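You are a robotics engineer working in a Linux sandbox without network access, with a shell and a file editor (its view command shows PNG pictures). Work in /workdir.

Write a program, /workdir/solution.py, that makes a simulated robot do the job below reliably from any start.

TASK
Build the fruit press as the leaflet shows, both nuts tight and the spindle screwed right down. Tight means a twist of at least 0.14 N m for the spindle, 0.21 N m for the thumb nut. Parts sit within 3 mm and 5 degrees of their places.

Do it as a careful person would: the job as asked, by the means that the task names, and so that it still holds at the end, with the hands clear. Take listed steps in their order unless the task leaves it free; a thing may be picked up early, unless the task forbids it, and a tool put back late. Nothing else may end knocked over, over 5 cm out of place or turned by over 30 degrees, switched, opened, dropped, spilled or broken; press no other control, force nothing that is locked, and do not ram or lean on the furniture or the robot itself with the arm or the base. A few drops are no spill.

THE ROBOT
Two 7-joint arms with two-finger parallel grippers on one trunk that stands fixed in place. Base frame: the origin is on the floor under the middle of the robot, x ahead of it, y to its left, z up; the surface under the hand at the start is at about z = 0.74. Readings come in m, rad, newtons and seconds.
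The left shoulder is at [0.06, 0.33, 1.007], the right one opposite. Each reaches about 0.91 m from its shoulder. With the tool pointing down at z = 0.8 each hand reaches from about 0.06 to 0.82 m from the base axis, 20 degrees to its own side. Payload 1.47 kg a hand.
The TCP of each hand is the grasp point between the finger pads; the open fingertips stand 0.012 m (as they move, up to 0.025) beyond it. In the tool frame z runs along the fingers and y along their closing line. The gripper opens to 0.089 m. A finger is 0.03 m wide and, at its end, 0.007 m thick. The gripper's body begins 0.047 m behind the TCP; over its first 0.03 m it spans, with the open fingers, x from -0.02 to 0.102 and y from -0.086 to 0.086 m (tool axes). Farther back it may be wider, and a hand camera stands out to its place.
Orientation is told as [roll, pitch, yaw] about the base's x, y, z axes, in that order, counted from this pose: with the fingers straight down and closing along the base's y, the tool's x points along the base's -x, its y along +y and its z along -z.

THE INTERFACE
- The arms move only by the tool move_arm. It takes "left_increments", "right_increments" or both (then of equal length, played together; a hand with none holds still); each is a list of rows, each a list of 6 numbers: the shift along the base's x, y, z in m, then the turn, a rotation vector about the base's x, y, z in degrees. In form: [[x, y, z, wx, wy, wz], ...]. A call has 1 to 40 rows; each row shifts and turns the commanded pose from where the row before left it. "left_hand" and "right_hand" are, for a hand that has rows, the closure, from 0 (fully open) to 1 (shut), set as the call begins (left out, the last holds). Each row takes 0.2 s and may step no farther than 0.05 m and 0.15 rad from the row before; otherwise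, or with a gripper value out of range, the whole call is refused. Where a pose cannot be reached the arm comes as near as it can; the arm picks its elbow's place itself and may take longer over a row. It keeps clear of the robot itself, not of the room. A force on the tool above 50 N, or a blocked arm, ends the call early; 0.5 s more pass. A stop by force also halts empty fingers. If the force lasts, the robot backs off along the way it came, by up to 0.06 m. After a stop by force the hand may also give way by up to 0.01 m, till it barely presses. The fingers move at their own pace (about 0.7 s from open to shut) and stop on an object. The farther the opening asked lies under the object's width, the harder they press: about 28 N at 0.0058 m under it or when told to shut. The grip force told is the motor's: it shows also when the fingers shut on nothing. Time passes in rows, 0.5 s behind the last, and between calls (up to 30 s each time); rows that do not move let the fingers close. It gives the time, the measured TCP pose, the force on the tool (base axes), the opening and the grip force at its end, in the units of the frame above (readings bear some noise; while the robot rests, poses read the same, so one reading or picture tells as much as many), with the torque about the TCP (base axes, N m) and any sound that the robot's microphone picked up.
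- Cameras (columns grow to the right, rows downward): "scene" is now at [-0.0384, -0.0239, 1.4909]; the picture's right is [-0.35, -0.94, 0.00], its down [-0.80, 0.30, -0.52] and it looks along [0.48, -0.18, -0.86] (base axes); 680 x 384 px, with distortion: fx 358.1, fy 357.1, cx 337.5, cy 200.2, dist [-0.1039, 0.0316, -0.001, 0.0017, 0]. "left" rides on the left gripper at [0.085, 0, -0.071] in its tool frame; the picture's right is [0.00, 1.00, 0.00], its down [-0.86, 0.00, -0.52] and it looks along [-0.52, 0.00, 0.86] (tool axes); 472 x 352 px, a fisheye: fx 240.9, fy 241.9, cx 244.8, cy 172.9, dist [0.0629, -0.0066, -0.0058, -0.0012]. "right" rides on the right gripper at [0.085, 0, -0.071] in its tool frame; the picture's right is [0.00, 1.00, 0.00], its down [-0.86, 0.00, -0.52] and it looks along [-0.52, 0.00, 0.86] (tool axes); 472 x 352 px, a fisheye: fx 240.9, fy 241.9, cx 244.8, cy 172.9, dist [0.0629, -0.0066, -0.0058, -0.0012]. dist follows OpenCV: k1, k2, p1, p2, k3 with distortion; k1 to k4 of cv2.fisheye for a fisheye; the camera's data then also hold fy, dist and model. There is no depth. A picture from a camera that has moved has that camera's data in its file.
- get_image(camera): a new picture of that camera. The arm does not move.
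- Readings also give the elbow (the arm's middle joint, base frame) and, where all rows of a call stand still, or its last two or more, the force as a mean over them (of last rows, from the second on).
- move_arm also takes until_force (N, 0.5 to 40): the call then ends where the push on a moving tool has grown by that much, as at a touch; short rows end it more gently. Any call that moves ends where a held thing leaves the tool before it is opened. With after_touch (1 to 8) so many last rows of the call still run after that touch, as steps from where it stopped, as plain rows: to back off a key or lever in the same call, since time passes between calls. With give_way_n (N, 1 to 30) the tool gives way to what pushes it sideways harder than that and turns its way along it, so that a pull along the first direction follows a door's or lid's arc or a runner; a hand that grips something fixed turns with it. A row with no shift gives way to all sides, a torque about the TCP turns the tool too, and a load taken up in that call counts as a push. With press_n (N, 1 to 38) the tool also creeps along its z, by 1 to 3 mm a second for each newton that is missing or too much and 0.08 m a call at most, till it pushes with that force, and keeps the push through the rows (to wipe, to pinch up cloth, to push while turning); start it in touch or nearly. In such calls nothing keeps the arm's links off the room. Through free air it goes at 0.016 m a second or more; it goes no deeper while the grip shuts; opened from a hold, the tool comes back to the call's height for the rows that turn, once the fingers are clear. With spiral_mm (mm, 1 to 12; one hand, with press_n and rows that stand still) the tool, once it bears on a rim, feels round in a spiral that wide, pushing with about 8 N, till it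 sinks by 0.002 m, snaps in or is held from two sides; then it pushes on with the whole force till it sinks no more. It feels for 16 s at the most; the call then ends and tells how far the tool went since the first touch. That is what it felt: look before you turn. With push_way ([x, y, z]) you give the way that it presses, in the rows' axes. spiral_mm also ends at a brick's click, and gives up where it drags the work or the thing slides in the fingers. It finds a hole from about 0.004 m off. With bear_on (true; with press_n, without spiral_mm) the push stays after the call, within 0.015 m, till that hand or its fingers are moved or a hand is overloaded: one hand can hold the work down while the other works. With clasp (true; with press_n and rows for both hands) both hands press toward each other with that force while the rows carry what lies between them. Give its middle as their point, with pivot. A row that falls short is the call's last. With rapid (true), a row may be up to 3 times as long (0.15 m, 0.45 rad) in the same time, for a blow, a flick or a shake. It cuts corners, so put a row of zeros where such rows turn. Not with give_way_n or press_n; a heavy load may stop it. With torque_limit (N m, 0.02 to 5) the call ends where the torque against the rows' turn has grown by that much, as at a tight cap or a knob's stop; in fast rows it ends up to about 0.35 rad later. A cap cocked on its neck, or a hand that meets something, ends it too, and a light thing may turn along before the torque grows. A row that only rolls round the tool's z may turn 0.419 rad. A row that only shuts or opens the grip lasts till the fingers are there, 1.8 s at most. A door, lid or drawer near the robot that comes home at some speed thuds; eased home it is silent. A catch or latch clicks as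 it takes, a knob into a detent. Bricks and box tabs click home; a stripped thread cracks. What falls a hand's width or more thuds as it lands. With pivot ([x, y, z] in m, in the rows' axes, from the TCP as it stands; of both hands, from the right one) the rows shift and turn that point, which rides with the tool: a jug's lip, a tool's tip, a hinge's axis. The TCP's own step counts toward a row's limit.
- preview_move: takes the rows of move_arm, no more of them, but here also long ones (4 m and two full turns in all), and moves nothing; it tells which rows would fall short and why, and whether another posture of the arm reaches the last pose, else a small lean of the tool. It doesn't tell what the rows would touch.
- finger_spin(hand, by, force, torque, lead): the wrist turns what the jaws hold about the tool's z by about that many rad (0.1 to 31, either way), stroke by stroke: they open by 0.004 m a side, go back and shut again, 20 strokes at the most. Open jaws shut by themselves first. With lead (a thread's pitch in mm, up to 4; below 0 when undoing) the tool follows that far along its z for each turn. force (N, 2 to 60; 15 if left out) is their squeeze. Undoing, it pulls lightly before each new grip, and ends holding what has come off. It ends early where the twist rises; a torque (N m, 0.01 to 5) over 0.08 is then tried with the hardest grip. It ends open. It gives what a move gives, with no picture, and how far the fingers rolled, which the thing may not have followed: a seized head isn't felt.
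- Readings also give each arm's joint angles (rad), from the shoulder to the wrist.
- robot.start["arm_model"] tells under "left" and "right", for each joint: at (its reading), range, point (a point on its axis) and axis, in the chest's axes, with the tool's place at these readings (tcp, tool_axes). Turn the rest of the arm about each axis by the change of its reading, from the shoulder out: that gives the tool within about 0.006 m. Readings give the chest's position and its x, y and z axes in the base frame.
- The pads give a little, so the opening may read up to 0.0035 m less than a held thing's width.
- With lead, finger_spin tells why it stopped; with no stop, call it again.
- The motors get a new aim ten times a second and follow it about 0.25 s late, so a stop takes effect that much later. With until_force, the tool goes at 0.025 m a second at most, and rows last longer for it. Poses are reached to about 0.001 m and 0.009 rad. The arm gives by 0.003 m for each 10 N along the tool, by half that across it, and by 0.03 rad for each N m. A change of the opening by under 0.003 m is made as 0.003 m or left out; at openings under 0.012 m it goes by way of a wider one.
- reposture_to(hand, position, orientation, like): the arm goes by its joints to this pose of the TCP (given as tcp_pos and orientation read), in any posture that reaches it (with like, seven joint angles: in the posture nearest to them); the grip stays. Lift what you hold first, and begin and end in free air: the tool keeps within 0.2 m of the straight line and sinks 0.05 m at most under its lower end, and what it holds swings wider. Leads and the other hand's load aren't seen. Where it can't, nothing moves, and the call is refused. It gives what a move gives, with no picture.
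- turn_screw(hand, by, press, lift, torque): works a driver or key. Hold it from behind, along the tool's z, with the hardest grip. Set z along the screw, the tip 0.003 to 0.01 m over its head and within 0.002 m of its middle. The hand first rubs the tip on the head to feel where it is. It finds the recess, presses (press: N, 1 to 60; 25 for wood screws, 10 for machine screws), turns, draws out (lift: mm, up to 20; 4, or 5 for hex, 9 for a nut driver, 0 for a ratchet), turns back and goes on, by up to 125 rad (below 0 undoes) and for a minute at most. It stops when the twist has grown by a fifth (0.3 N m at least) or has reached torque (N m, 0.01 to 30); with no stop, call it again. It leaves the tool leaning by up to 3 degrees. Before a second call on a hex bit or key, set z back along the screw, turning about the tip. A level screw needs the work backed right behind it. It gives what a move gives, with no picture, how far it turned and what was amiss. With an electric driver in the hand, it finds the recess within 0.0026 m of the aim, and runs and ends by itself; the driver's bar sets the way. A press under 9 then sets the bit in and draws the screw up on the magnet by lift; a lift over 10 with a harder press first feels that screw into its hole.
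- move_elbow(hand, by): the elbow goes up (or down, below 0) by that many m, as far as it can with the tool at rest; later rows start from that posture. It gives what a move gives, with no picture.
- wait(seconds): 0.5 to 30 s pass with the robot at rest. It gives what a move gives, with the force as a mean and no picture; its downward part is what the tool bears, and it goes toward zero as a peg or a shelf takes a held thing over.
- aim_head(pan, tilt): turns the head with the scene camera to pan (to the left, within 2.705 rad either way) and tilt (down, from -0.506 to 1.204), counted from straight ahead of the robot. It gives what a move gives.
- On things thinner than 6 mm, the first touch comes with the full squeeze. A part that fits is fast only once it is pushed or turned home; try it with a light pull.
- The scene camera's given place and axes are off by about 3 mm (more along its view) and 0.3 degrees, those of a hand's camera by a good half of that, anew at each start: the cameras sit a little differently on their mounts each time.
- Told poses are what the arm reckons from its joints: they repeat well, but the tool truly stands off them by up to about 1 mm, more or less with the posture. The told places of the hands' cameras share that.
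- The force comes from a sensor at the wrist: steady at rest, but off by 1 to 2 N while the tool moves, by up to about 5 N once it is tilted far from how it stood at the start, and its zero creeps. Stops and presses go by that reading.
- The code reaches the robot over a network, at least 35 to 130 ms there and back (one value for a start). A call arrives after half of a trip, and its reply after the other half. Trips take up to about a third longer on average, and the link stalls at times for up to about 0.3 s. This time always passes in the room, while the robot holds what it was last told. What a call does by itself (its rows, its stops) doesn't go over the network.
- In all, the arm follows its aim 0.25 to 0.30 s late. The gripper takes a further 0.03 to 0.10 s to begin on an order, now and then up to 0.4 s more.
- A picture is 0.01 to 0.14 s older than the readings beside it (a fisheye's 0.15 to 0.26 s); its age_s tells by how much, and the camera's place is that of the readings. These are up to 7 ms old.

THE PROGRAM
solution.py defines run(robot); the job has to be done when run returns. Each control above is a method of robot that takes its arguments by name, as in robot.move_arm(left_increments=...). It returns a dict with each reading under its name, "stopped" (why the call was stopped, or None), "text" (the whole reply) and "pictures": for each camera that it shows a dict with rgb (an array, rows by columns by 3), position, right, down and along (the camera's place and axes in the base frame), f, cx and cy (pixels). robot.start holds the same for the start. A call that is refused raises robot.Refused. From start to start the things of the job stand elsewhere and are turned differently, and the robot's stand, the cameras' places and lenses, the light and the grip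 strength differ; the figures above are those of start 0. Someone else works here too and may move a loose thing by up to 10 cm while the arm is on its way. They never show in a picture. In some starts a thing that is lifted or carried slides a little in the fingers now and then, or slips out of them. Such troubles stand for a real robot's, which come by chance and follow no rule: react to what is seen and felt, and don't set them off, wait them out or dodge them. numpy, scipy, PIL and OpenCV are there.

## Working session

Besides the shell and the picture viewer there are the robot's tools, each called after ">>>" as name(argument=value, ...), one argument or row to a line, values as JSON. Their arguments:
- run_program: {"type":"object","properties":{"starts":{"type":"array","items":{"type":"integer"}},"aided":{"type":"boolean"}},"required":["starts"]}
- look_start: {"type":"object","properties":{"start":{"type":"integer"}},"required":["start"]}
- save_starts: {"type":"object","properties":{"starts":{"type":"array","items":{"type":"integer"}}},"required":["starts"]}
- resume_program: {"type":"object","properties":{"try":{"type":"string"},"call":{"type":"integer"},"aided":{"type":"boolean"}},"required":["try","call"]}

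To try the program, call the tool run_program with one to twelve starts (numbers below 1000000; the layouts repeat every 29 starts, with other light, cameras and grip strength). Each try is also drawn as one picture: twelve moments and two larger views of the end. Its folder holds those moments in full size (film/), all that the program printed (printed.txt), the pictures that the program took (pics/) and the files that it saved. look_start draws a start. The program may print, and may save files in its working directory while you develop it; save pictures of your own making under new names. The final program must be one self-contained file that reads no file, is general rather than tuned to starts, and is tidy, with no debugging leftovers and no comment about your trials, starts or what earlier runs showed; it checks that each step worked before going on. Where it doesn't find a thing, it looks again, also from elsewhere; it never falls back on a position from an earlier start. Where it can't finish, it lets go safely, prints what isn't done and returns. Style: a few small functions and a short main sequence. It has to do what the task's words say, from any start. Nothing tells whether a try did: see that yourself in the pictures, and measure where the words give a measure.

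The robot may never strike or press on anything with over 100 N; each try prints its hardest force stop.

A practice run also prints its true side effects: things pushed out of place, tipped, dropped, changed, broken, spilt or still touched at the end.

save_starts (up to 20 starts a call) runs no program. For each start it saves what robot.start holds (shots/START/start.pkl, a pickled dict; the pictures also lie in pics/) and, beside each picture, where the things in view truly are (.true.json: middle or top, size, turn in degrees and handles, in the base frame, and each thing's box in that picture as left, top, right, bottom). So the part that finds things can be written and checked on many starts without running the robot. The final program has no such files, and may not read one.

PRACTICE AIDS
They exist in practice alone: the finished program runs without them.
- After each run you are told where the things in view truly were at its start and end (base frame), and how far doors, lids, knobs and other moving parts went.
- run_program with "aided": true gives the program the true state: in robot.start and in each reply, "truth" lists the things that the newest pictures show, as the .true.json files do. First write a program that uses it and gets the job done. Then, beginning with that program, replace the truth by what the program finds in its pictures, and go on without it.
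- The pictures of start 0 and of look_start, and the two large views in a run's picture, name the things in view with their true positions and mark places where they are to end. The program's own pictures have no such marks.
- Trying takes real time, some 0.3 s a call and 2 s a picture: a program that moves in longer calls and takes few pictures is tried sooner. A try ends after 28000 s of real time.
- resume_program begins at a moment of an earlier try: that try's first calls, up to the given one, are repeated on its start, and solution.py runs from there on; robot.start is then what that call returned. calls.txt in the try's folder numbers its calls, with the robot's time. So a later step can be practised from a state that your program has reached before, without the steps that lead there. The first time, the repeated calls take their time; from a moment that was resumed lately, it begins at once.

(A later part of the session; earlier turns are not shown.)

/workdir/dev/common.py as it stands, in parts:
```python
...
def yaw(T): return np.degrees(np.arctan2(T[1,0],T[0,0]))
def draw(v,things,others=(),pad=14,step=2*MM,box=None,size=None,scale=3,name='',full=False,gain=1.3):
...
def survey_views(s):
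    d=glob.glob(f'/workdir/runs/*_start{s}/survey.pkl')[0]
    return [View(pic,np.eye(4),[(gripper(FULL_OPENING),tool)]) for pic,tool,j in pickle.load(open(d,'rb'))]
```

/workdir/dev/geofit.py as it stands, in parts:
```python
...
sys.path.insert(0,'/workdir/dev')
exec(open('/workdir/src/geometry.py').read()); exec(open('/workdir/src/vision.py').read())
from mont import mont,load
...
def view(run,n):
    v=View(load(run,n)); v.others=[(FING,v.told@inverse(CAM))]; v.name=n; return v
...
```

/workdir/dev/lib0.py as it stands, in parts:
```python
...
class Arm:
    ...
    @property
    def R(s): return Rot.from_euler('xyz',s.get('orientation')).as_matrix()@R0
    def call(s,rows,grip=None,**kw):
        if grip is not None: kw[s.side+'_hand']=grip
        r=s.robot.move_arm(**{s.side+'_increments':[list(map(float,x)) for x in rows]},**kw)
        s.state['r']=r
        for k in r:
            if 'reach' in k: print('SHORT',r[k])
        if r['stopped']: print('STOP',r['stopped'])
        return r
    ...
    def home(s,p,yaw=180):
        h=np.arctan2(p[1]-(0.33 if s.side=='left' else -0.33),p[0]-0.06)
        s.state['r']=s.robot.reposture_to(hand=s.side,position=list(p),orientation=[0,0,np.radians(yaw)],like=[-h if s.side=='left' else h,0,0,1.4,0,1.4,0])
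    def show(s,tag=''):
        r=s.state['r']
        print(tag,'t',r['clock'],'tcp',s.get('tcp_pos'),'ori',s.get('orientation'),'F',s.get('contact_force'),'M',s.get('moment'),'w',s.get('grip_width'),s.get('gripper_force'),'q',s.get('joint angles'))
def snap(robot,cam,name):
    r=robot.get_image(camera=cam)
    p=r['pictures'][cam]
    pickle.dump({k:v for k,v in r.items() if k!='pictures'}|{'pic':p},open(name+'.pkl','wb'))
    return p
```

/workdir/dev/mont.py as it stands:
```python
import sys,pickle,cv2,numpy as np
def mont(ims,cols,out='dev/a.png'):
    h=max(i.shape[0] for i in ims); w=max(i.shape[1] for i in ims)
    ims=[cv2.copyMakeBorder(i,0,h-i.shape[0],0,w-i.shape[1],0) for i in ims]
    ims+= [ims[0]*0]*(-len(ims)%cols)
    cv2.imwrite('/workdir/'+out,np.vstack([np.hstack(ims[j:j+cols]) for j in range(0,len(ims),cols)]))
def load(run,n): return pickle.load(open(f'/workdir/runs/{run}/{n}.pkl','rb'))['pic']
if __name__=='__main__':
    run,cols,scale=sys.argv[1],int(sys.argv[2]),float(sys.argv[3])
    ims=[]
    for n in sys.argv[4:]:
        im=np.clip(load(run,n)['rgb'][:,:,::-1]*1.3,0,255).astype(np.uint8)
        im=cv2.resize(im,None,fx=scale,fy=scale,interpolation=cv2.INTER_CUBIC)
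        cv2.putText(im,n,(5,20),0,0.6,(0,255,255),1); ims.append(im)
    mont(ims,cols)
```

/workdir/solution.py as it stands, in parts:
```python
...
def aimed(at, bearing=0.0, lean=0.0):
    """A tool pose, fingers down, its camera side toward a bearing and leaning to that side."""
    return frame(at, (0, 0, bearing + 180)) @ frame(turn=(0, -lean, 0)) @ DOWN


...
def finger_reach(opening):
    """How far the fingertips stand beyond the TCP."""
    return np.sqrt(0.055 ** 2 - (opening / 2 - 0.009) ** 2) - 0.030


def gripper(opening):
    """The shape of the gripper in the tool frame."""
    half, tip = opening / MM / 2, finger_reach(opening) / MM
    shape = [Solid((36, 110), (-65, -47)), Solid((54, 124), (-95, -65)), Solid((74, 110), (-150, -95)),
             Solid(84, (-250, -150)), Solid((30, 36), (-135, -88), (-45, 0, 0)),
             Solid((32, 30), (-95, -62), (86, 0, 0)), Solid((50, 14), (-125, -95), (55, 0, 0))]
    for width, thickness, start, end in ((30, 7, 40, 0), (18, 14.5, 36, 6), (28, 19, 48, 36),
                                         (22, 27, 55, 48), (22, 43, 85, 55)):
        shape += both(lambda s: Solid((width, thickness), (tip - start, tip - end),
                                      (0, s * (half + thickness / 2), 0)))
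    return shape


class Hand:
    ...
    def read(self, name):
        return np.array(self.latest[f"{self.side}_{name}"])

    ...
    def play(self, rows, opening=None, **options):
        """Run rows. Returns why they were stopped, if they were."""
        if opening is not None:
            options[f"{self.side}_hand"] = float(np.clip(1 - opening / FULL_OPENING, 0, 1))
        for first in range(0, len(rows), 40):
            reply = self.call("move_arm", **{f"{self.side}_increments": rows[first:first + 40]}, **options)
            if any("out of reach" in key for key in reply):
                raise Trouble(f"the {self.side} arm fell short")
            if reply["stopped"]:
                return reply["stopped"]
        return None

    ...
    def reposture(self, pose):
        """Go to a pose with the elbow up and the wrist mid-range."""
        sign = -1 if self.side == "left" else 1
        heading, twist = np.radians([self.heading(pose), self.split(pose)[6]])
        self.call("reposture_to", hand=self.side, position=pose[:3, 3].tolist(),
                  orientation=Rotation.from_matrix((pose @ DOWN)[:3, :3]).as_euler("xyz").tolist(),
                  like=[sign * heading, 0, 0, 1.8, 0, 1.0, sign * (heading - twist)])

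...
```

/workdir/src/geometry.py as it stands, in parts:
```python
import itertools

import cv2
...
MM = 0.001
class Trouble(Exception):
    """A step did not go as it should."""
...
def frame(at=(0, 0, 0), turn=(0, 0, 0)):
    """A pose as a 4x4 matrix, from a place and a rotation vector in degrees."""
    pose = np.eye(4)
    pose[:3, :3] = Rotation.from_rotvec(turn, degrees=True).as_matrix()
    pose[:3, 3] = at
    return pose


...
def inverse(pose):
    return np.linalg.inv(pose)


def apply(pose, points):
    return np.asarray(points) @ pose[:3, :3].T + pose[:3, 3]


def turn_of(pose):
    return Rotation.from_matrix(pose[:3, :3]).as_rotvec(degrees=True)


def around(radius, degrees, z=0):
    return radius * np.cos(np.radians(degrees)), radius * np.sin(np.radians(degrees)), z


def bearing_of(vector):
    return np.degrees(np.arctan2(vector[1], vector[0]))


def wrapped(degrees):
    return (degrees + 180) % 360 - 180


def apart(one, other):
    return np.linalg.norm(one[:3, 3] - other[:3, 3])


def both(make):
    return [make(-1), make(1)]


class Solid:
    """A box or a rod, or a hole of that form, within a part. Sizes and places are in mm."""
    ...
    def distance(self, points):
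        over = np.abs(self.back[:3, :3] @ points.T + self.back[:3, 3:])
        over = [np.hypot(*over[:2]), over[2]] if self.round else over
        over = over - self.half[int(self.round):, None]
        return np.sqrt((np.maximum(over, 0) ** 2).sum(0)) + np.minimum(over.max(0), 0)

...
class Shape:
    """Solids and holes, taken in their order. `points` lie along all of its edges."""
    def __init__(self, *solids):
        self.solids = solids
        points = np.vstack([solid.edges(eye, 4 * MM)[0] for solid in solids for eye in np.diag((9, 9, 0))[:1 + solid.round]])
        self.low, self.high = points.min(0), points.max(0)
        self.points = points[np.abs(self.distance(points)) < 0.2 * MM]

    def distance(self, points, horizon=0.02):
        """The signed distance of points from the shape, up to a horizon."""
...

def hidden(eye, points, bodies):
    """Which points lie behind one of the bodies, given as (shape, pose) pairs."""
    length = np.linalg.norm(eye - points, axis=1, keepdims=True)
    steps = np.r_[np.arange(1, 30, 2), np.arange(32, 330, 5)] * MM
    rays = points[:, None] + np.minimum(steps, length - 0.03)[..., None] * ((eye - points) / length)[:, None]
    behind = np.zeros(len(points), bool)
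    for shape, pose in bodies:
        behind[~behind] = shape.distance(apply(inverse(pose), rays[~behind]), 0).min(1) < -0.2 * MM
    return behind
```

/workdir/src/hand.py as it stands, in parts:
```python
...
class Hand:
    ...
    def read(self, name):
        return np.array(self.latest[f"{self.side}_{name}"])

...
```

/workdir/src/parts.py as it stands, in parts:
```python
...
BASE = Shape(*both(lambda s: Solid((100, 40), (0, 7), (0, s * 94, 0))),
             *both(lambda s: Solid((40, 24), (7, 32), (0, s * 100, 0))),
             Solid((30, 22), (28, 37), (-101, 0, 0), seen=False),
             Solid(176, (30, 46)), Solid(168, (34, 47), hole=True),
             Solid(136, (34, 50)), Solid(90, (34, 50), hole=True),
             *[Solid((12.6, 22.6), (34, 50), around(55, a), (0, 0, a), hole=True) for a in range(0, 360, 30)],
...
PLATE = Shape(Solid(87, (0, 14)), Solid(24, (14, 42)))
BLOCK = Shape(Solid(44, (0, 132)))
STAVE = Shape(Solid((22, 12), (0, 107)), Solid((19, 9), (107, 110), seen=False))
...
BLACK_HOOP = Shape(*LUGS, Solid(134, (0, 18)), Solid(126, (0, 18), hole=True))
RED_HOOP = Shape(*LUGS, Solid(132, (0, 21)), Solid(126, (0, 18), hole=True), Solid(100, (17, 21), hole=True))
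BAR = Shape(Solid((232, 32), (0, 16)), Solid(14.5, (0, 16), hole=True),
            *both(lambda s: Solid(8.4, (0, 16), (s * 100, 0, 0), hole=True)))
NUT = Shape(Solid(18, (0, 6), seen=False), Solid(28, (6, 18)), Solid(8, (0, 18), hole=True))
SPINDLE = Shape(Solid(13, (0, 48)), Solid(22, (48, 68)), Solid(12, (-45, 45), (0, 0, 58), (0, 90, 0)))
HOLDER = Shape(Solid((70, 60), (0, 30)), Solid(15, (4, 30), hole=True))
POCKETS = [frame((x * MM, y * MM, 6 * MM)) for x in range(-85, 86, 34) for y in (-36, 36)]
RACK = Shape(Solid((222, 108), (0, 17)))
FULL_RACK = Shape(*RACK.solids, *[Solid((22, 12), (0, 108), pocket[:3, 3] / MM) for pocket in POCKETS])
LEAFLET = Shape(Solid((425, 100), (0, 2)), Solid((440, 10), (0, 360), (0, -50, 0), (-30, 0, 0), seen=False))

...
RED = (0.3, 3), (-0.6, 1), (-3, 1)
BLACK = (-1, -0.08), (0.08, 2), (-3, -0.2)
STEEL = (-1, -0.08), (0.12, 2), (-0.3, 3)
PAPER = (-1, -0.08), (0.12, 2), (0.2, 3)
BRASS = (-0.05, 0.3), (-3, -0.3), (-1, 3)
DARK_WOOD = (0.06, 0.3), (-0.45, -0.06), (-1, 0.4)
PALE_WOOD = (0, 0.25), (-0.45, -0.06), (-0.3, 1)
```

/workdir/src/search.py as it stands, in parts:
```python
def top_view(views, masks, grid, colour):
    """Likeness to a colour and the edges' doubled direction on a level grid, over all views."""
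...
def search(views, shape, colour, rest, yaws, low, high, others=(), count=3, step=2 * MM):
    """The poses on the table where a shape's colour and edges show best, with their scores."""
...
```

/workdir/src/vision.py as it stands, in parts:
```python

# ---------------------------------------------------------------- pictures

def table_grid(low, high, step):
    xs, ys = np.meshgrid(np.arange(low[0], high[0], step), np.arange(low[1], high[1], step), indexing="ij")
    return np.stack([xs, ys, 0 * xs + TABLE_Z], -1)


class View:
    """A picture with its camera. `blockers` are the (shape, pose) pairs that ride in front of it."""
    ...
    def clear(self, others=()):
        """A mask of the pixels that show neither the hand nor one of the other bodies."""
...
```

View /workdir/dev/a.png

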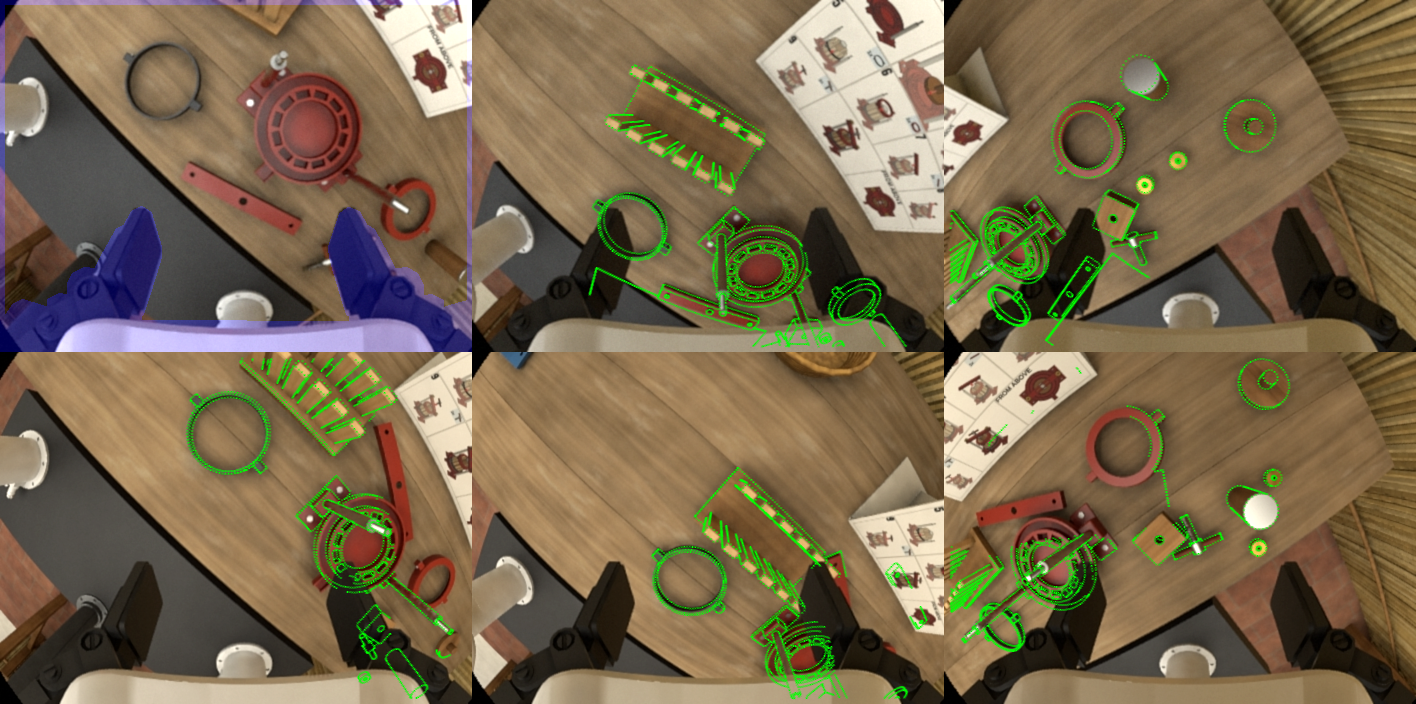

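```bash
cd /workdir; python - <<'E'
s=open('/workdir/src/geometry.py').read()
a=s.index('def hidden(')
s=s[:a]+'''def hidden(eye, points, bodies):
    """Which points lie behind one of the bodies, given as (shape, pose) pairs."""
    length = np.linalg.norm(eye - points, axis=1, keepdims=True)
    steps = np.c_[np.arange(1, 30, 2) * MM + 0 * length, 0.032 + np.linspace(0, 1, 70) * (length - 0.07)]
    rays = points[:, None] + (steps / length)[..., None] * (eye - points)[:, None]
    behind = np.zeros(len(points), bool)
    for shape, pose in bodies:
        behind[~behind] = shape.distance(apply(inverse(pose), rays[~behind]), 0).min(1) < -0.2 * MM
    return behind
'''
open('/workdir/src/geometry.py','w').write(s)
s=open('/workdir/src/parts.py').read()
s=s.replace("LEAFLET = Shape(Solid((425, 100), (0, 2)), Solid((440, 10), (0, 360), (0, -50, 0), (-30, 0, 0), seen=False))","LEAFLET = Shape(Solid((60, 450), (0, 370), (26, 0, -15), (0, 30, 0)))")
open('/workdir/src/parts.py','w').write(s)
s=open('/workdir/src/search.py').read()
s+='''

def leaflet_foot(views, low, high, step=4 * MM):
    """The middle of the edge that the leaflet stands on, facing away from the robot."""
    grid = table_grid(low, high, step)
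    paper = top_view(views, [view.clear() for view in views], grid, PAPER)[0] > 0.5
    blobs = cv2.findContours(np.uint8(paper), cv2.RETR_EXTERNAL, cv2.CHAIN_APPROX_NONE)[0]
    corners = cv2.approxPolyDP(cv2.convexHull(max(blobs, key=cv2.contourArea)), 3, True)[:, 0]
    corners = grid[corners[:, 1], corners[:, 0]]
    sides = [(a, b) for a, b in zip(corners, np.roll(corners, 1, 0)) if abs(a[1] - b[1]) > 0.15]
    a, b = sorted(min(sides, key=lambda side: side[0][0] + side[1][0]), key=lambda corner: corner[1])
    return frame((a + b) / 2, (0, 0, bearing_of(b - a) - 90)), np.linalg.norm(a-b)
'''
open('/workdir/src/search.py','w').write(s)
E
cat > dev/t2.py <<'E'
import sys; sys.path.insert(0,'/workdir/dev')
from common import *
I=np.eye(4)
LY=frame((0,0,11*MM))@frame(turn=(-85,0,0))@frame((0,0,-58*MM))
K=[('base',BASE,RED,I,[0]),('rack',FULL_RACK,PALE_WOOD,I,range(0,180,3)),('black',BLACK_HOOP,BLACK,I,range(0,180,6)),('red',RED_HOOP,RED,I,range(0,180,6)),
('bar',BAR,RED,I,range(0,180,2)),('block',BLOCK,STEEL,I,[0]),('plate',PLATE,DARK_WOOD,I,[0]),('holder',HOLDER,PALE_WOOD,I,range(0,180,6)),('nut',NUT,BRASS,I,[0]),('nut',NUT,BRASS,I,[0]),('spindle',SPINDLE,STEEL,LY,range(0,360,8))]
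ims=[]
for s in map(int,sys.argv[1:]):
    vs=survey_views(s); lf,w=leaflet_foot(vs,(0.45,-0.92),(1.3,0.5)); known=[(LEAFLET,lf)]; out='%d leaflet %s %d w%.3f'%(s,lf[:2,3],yaw(lf),w)
    for n,sh,col,rest,yaws in K:
        f=search(vs,sh,col,rest,list(yaws),(0.15,-0.92),(1.0,0.38),known,count=2)
        r=[fit(vs,sh,p,known) for sc,p in f]
        out+=' | %s %.2f/%.2f (%.2f/%.2f)'%(n,f[0][0],r[0][1],f[1][0],r[1][1])
        known.append((sh,r[0][0]))
    print(out,flush=True)
    pickle.dump({k[0]+str(i) if k[0]=='nut' else k[0]:p for i,(k,(sh,p)) in enumerate(zip([('leaflet',)]+K,known))},open(f'/workdir/dev/found{s%29}.pkl','wb'))
    ims+=[draw(vs[k],known,full=True,scale=1,step=6*MM) for k in (1,4)]
mont(ims,4,'dev/a%s.png'%sys.argv[1])
E
export OMP_NUM_THREADS=1 OPENBLAS_NUM_THREADS=1; python dev/t2.py 29 30 31 32 33 > /tmp/o1 & python dev/t2.py 34 35 36 37 38; wait; cat /tmp/o1
```

```text
34 leaflet [ 0.716 -0.086] -11 w0.413 | base 0.74/0.58 (0.44/0.36) | rack 0.62/0.65 (0.44/0.53) | black 0.86/0.66 (0.69/0.49) | red 0.98/0.58 (0.46/0.29) | bar 1.13/0.67 (0.85/0.50) | block 1.37/0.74 (0.56/0.16) | plate 0.96/0.60 (0.51/0.33) | holder 1.14/0.68 (0.50/0.39) | nut 1.19/0.70 (0.94/0.58) | nut 0.94/0.58 (0.55/0.63) | spindle 0.48/0.54 (0.41/0.28)
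35 leaflet [ 0.656 -0.326] -3 w0.421 | base 0.54/0.43 (0.35/0.31) | rack 0.56/0.51 (0.40/0.46) | black 0.85/0.46 (0.66/0.40) | red 0.96/0.42 (0.44/0.25) | bar 0.90/0.54 (0.75/0.48) | block 1.40/0.83 (0.56/0.09) | plate 0.90/0.45 (0.54/0.31) | holder 1.12/0.39 (0.45/0.32) | nut 1.35/0.90 (1.31/0.67) | nut 1.31/0.67 (0.35/0.24) | spindle 0.61/0.46 (0.37/0.31)
36 leaflet [ 0.628 -0.026] 7 w0.415 | base 0.77/0.65 (0.45/0.34) | rack 0.53/0.68 (0.38/0.54) | black 0.89/0.65 (0.71/0.52) | red 0.97/0.60 (0.44/0.31) | bar 1.07/0.65 (0.82/0.46) | block 0.96/0.65 (0.52/0.14) | plate 0.87/0.60 (0.50/0.31) | holder 1.15/0.53 (0.52/0.29) | nut 1.20/0.45 (1.19/0.45) | nut 1.19/0.45 (0.51/0.49) | spindle 0.56/0.61 (0.38/0.47)
37 leaflet [ 0.758 -0.218] 1 w0.420 | base 0.72/0.60 (0.37/0.35) | rack 0.64/0.54 (0.43/0.45) | black 1.02/0.60 (0.65/0.41) | red 1.06/0.66 (0.45/0.31) | bar 1.03/0.70 (0.77/0.53) | block 1.12/0.71 (0.54/0.15) | plate 0.92/0.68 (0.50/0.28) | holder 1.16/0.67 (0.46/0.27) | nut 1.30/0.72 (1.27/0.81) | nut 1.27/0.81 (0.53/0.61) | spindle 0.55/0.62 (0.36/0.29)
38 leaflet [ 0.668 -0.056] -5 w0.394 | base 0.76/0.58 (0.42/0.33) | rack 0.57/0.52 (0.39/0.43) | black 0.93/0.57 (0.64/0.49) | red 0.92/0.57 (0.44/0.28) | bar 1.19/0.68 (0.92/0.49) | block 0.66/0.73 (0.49/0.15) | plate 0.80/0.50 (0.54/0.27) | holder 1.10/0.58 (0.50/0.29) | nut 1.20/0.67 (1.13/0.42) | nut 1.13/0.42 (0.44/0.50) | spindle 0.47/0.42 (0.38/0.37)
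29 leaflet [ 0.652 -0.07 ] -7 w0.415 | base 0.75/0.45 (0.45/0.34) | rack 0.69/0.46 (0.54/0.42) | black 0.89/0.39 (0.63/0.43) | red 0.76/0.41 (0.45/0.29) | bar 1.13/0.39 (0.88/0.32) | block 1.29/0.55 (0.50/0.13) | plate 0.87/0.47 (0.50/0.24) | holder 1.00/0.51 (0.46/0.32) | nut 1.23/0.57 (1.08/0.50) | nut 1.08/0.50 (0.55/0.62) | spindle 0.49/0.33 (0.38/0.38)
30 leaflet [ 0.62 -0.31] 9 w0.418 | base 0.66/0.42 (0.42/0.34) | rack 0.65/0.51 (0.48/0.41) | black 0.92/0.54 (0.63/0.43) | red 0.82/0.48 (0.46/0.28) | bar 1.14/0.48 (0.90/0.41) | block 1.10/0.64 (0.54/0.12) | plate 0.89/0.54 (0.58/0.31) | holder 1.16/0.49 (0.48/0.29) | nut 1.30/0.67 (1.23/0.55) | nut 1.23/0.55 (0.49/0.57) | spindle 0.53/0.33 (0.42/0.28)
31 leaflet [ 0.712 -0.202] 0 w0.412 | base 0.81/0.71 (0.44/0.39) | rack 0.65/0.72 (0.45/0.60) | black 0.95/0.80 (0.70/0.57) | red 1.03/0.82 (0.46/0.31) | bar 1.08/0.86 (0.79/0.64) | block 1.44/0.83 (0.56/0.20) | plate 1.01/0.84 (0.45/0.36) | holder 1.21/0.85 (0.49/0.48) | nut 1.34/0.86 (1.24/0.83) | nut 1.24/0.83 (0.49/0.59) | spindle 0.56/0.68 (0.42/0.38)
32 leaflet [ 0.774 -0.106] 10 w0.395 | base 0.69/0.63 (0.37/0.36) | rack 0.64/0.66 (0.48/0.59) | black 0.93/0.71 (0.70/0.54) | red 1.01/0.75 (0.46/0.34) | bar 1.06/0.70 (0.78/0.49) | block 1.42/0.90 (0.55/0.19) | plate 0.84/0.66 (0.37/0.31) | holder 0.77/0.69 (0.45/0.39) | nut 1.31/0.77 (1.18/0.79) | nut 1.18/0.79 (0.58/0.58) | spindle 0.42/0.29 (0.39/0.29)
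33 leaflet [ 0.672 -0.37 ] 9 w0.410 | base 0.59/0.46 (0.36/0.35) | rack 0.57/0.63 (0.39/0.59) | black 0.88/0.54 (0.68/0.40) | red 1.01/0.46 (0.42/0.26) | bar 1.03/0.36 (0.86/0.32) | block 1.42/0.74 (0.52/0.14) | plate 0.91/0.73 (0.54/0.33) | holder 1.15/0.57 (0.55/0.40) | nut 1.32/0.85 (1.06/0.62) | nut 1.06/0.62 (0.35/0.34) | spindle 0.36/0.36 (0.36/0.36)
```

View /workdir/dev/a34.png

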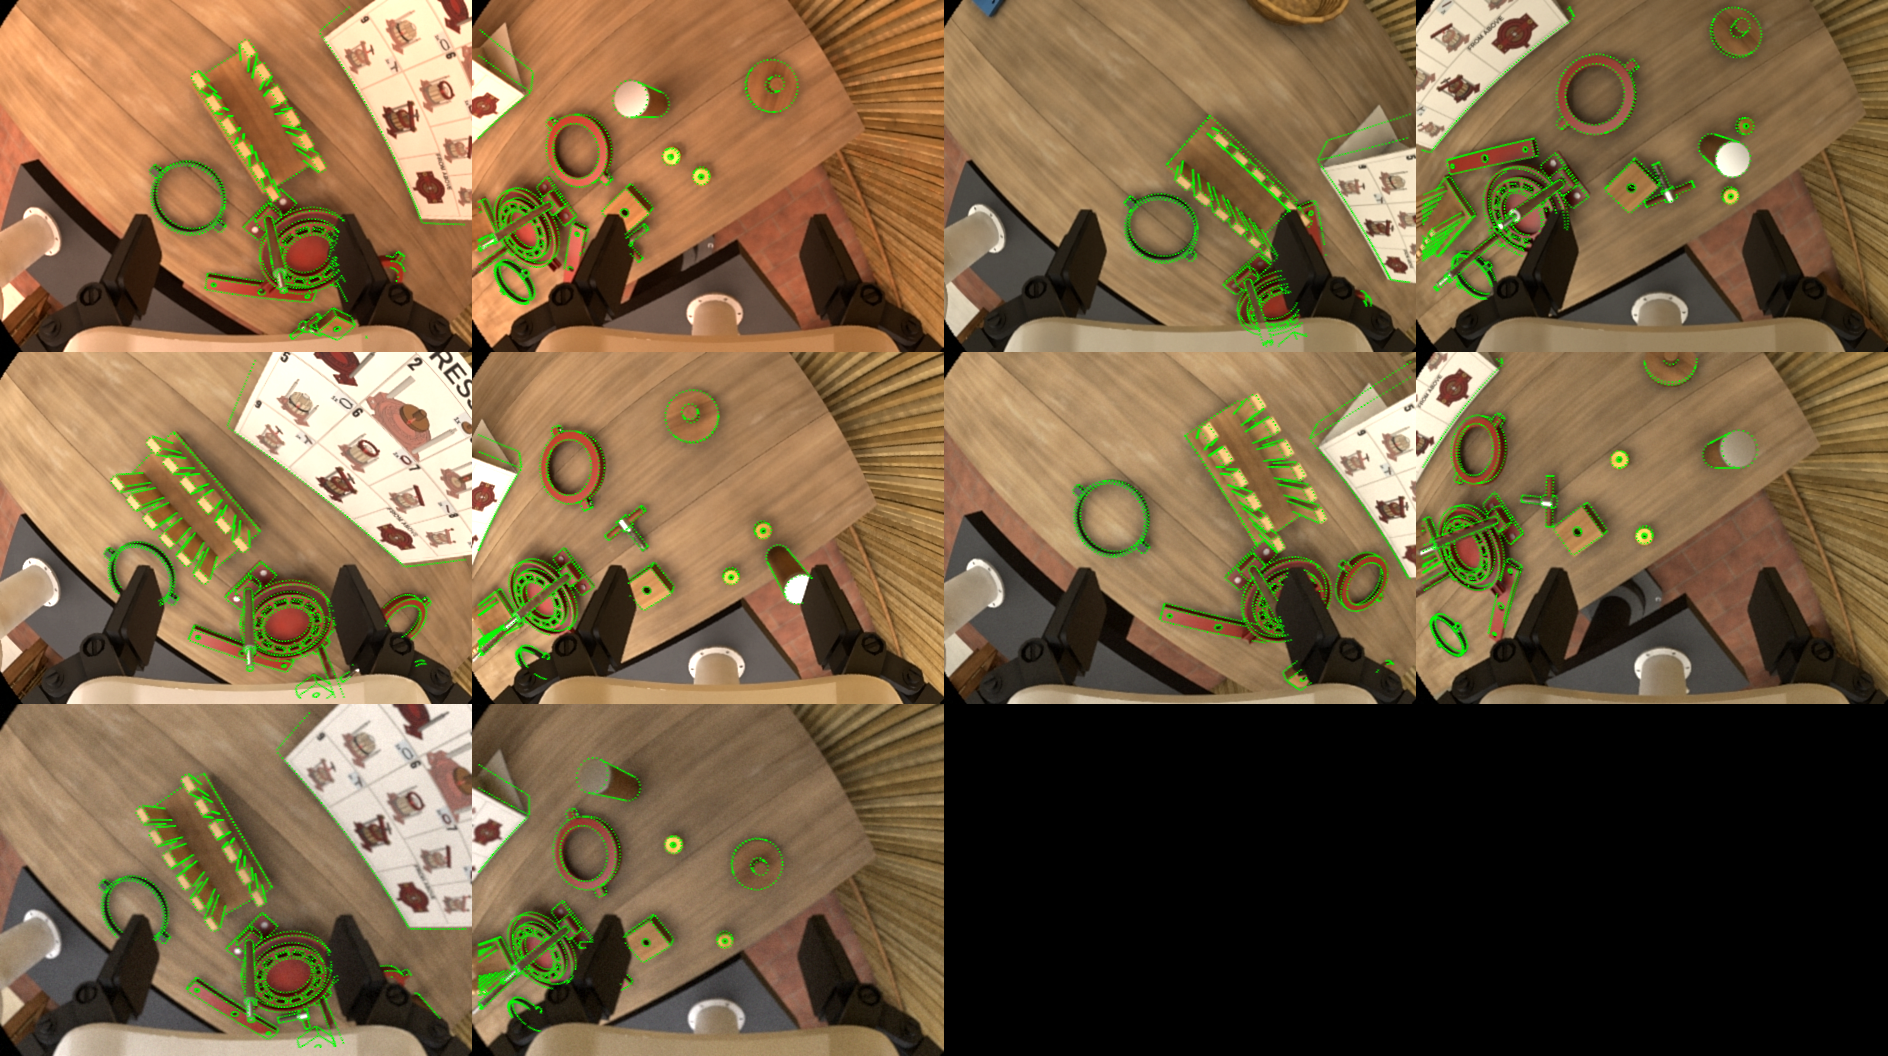

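```bash
cd /workdir; python - <<'E'
s=open('/workdir/src/geometry.py').read()
s=s.replace("import itertools\n","import functools\nimport itertools\n")
s+='''

def gap(shape, pose, bodies):
    """The least distance between a shape and the bodies, below 0 where they overlap."""
    gaps = [0.02]
    for other, place in bodies:
        if apart(pose, place) < shape.radius + other.radius + 0.02:
            gaps += [other.distance(apply(inverse(place) @ pose, shape.points)).min(),
                     shape.distance(apply(inverse(pose) @ place, other.points)).min()]
    return min(gaps)
'''
s=s.replace("        self.low, self.high = points.min(0), points.max(0)\n","        self.low, self.high, self.radius = points.min(0), points.max(0), np.linalg.norm(points, axis=1).max()\n")
open('/workdir/src/geometry.py','w').write(s)
s=open('/workdir/src/parts.py').read()
s=s.replace("BLOCK = Shape(Solid(44, (0, 132)))","BLOCK = Shape(Solid(44, (0, 132)), Solid(25, (-1, 29), hole=True, seen=False))")
s=s.replace("RACK = Shape(Solid((222, 108), (0, 17)))","RACK = Shape(Solid((222, 108), (0, 17)), *[Solid((24, 14), (0, 12), p[:3, 3] / MM, hole=True, seen=False) for p in POCKETS])")
s=s.replace("FULL_RACK = Shape(*RACK.solids, ","FULL_RACK = Shape(RACK.solids[0], ")
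open('/workdir/src/parts.py','w').write(s)
s=open('/workdir/src/search.py').read()
s=s.replace(", np.linalg.norm(a-b)","")
open('/workdir/src/search.py','w').write(s)
E
cat > src/hand.py <<'E'


# ---------------------------------------------------------------- the hands

FULL_OPENING = 88.8 * MM
FULL_STRETCH = 0.637
DOWN = frame(turn=(0, 180, 0))
STILL = [0.0] * 6


def aimed(at, bearing=0.0, lean=0.0):
    """A tool pose, fingers down, its camera side toward a bearing and leaning to that side."""
    return frame(at, (0, 0, bearing + 180)) @ frame(turn=(0, -lean, 0)) @ DOWN


def backed(pose, distance):
    return pose @ frame((0, 0, -distance))


def tilt_of(pose):
    return np.degrees(np.arccos(np.clip(-pose[2, 2], -1, 1)))


def finger_reach(opening):
    """How far the fingertips stand beyond the TCP."""
    return np.sqrt(0.055 ** 2 - (opening / 2 - 0.009) ** 2) - 0.030


@functools.cache
def gripper(opening):
    """The shape of the gripper in the tool frame."""
    half, tip = opening / MM / 2, finger_reach(opening) / MM
    solids = [Solid((40, 110), (-65, -46)), Solid((56, 124), (-95, -65)), Solid((74, 110), (-150, -95)),
              Solid(84, (-250, -150)), Solid((30, 36), (-135, -88), (-45, 0, 0)),
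              Solid((32, 30), (-95, -62), (86, 0, 0)), Solid((50, 14), (-125, -95), (55, 0, 0))]
    for width, thickness, start, end in ((30, 7, 40, 0), (18, 14.5, 36, 6), (28, 19, 48, 36),
                                         (22, 27, 55, 48), (22, 43, 85, 55)):
        solids += both(lambda s: Solid((width, thickness), (tip - start, tip - end), (0, s * (half + thickness / 2), 0)))
    return Shape(*solids)


class Hand:
    """One arm with its gripper and camera. `latest` holds the robot's newest readings."""

    def __init__(self, robot, side, latest):
        self.robot, self.side, self.latest = robot, side, latest
        self.sign = 1 if side == "left" else -1
        self.shoulder = np.array([0.06, self.sign * 0.33, 1.007])
        self.mount = None

    def call(self, control, **arguments):
        reply = getattr(self.robot, control)(**arguments)
        self.latest.update(reply)
        return reply

    def read(self, name):
        return np.array(self.latest[f"{self.side}_{name}"])

    @property
    def pose(self):
        turn = Rotation.from_euler("xyz", self.read("orientation")).as_rotvec(degrees=True)
        return frame(self.read("tcp_pos"), turn) @ DOWN

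    def wrist(self, pose):
        """For a tool pose: how far the arm stretches, and how far its last joint turns."""
        way = (0, 0, -0.247) - apply(inverse(pose), self.shoulder)
        return np.hypot(way[2], np.hypot(way[0], way[1]) - 0.076), bearing_of(way)

    def within_reach(self, pose):
        """The pose, drawn toward the shoulder as far as the arm's length demands."""
        inward = (self.shoulder - apply(pose, (0, 0, -0.247))) * (1, 1, 0)
        for _ in range(4):
            pose = frame(inward / np.linalg.norm(inward) * max(0, self.wrist(pose)[0] - FULL_STRETCH)) @ pose
        return pose

    def split(self, pose):
        """A pose as radius and heading from the shoulder, height, swing from the vertical and twist."""
        axis, way = np.cross((0, 0, -1), pose[:3, 2]), pose[:3, 3] - self.shoulder
        swing = axis / (np.linalg.norm(axis) + 1e-12) * tilt_of(pose)
        natural = bearing_of(apply(pose, (0, 0, -0.247)) - self.shoulder) - self.wrist(pose)[1] * -1
        twist = natural + wrapped(bearing_of((frame(turn=-swing) @ pose)[:3, 0]) - natural)
        return np.r_[np.hypot(*way[:2]), bearing_of(way), pose[2, 3], swing, twist]

    def rows(self, poses, step, turn):
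        """The increments that lead from where the tool is through the poses, in arcs about the shoulder."""
        path = [self.pose]
        for pose in poses:
            start, end = self.split(path[-1]), self.split(pose)
            change = np.abs(end - start)
            length = np.linalg.norm(change[:3] * (1, np.radians(max(start[0], end[0])), 1))
            count = int(max(length / step, (np.linalg.norm(change[3:6]) + change[6]) / turn)) + 1
            for state in np.linspace(start, end, count + 1)[1:]:
                at = self.shoulder * (1, 1, 0) + around(*state[:3])
                path.append(frame(at, state[3:6]) @ aimed((0, 0, 0), state[6]))
        return [[*map(float, b[:3, 3] - a[:3, 3]), *map(float, turn_of(b @ inverse(a)))] for a, b in zip(path, path[1:])]

    def play(self, rows, opening=None, **options):
        """Run rows. Returns why they were stopped, if they were."""
        if opening is not None:
            options[f"{self.side}_hand"] = float(np.clip(1 - opening / FULL_OPENING, 0, 1))
        for first in range(0, len(rows), 40):
            reply = self.call("move_arm", **{f"{self.side}_increments": rows[first:first + 40]}, **options)
            if any("out of reach" in key for key in reply):
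                raise Trouble(f"the {self.side} arm fell short")
            if reply["stopped"]:
                return reply["stopped"]
        return None

    def move(self, *poses, pace=1.0, opening=None):
        """Move through free air and come to rest."""
        stopped = self.play(self.rows(poses, 0.048 * pace, 8.4 * pace) + [STILL], opening, rapid=pace > 1)
        if stopped:
            raise Trouble(stopped)

    def creep(self, pose, force, step=5 * MM):
        """Move slowly till a touch. Returns how far short of the pose that was."""
        self.play(self.rows([pose], step, 2), until_force=force)
        return apart(self.pose, pose)

    def grip(self, opening):
        self.play([STILL], opening)
        return float(self.read("grip_width"))

    def reposture(self, pose):
        """Go to a pose with the elbow up and the wrist mid-range."""
        heading, twist = np.radians(self.split(pose)[[1, 6]])
        self.call("reposture_to", hand=self.side, position=pose[:3, 3].tolist(),
                  orientation=Rotation.from_matrix((pose @ DOWN)[:3, :3]).as_euler("xyz").tolist(),
                  like=[-self.sign * heading, 0, 0, 1.8, 0, 1.0, self.sign * (twist - heading)])

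    def look(self):
        picture = self.call("get_image", camera=self.side)["pictures"][self.side]
        mount = np.eye(4) if self.mount is None else self.mount
        return View(picture, mount, [(gripper(float(self.read("grip_width").round(3))), self.pose)])
E
python - <<'E'
import sys; sys.path.insert(0,'/workdir/dev')
from common import *
h=Hand(None,'right',{})
for b in (0,60,-60,150,-150,200):
  for l in (0,40,-40):
    p=aimed((0.5,-0.1,0.9),b,l); print(b,l,np.round(h.wrist(p),2),h.split(p)[[1,6]],end=' | ')
  print()
t=time.time(); g=gripper(0.02); print(len(g.points),time.time()-t)
t=time.time(); print(gap(g,aimed((0.055,0,0.16),90),[(BASE,np.eye(4))]),time.time()-t)
E
```

```text
0 0 [  0.44 -27.6 ] [27.5973 -0.    ] | 0 40 [  0.59 -29.54] [27.5973 -0.    ] | 0 -40 [  0.3  -40.61] [27.5973 -0.    ] | 
60 0 [ 0.44 32.4 ] [27.5973 60.    ] | 60 40 [ 0.59 34.31] [27.5973 60.    ] | 60 -40 [ 0.31 46.52] [27.5973 60.    ] | 
-60 0 [  0.44 -87.6 ] [ 27.5973 -60.    ] | -60 40 [  0.46 -80.31] [ 27.5973 -60.    ] | -60 -40 [  0.45 -96.08] [ 27.5973 -60.    ] | 
150 0 [  0.44 122.4 ] [ 27.5973 150.    ] | 150 40 [  0.36 107.85] [ 27.5973 150.    ] | 150 -40 [  0.54 123.03] [ 27.5973 150.    ] | 
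-150 0 [   0.44 -177.6 ] [  27.5973 -150.    ] | -150 40 [   0.28 -176.17] [  27.5973 -150.    ] | -150 -40 [   0.61 -177.34] [  27.5973 -150.    ] | 
200 0 [  0.44 172.4 ] [ 27.5973 200.    ] | 200 40 [  0.28 167.98] [ 27.5973 200.    ] | 200 -40 [  0.61 171.62] [ 27.5973 200.    ] | 
1819 0.006461620330810547
0.02 0.0011875629425048828
```

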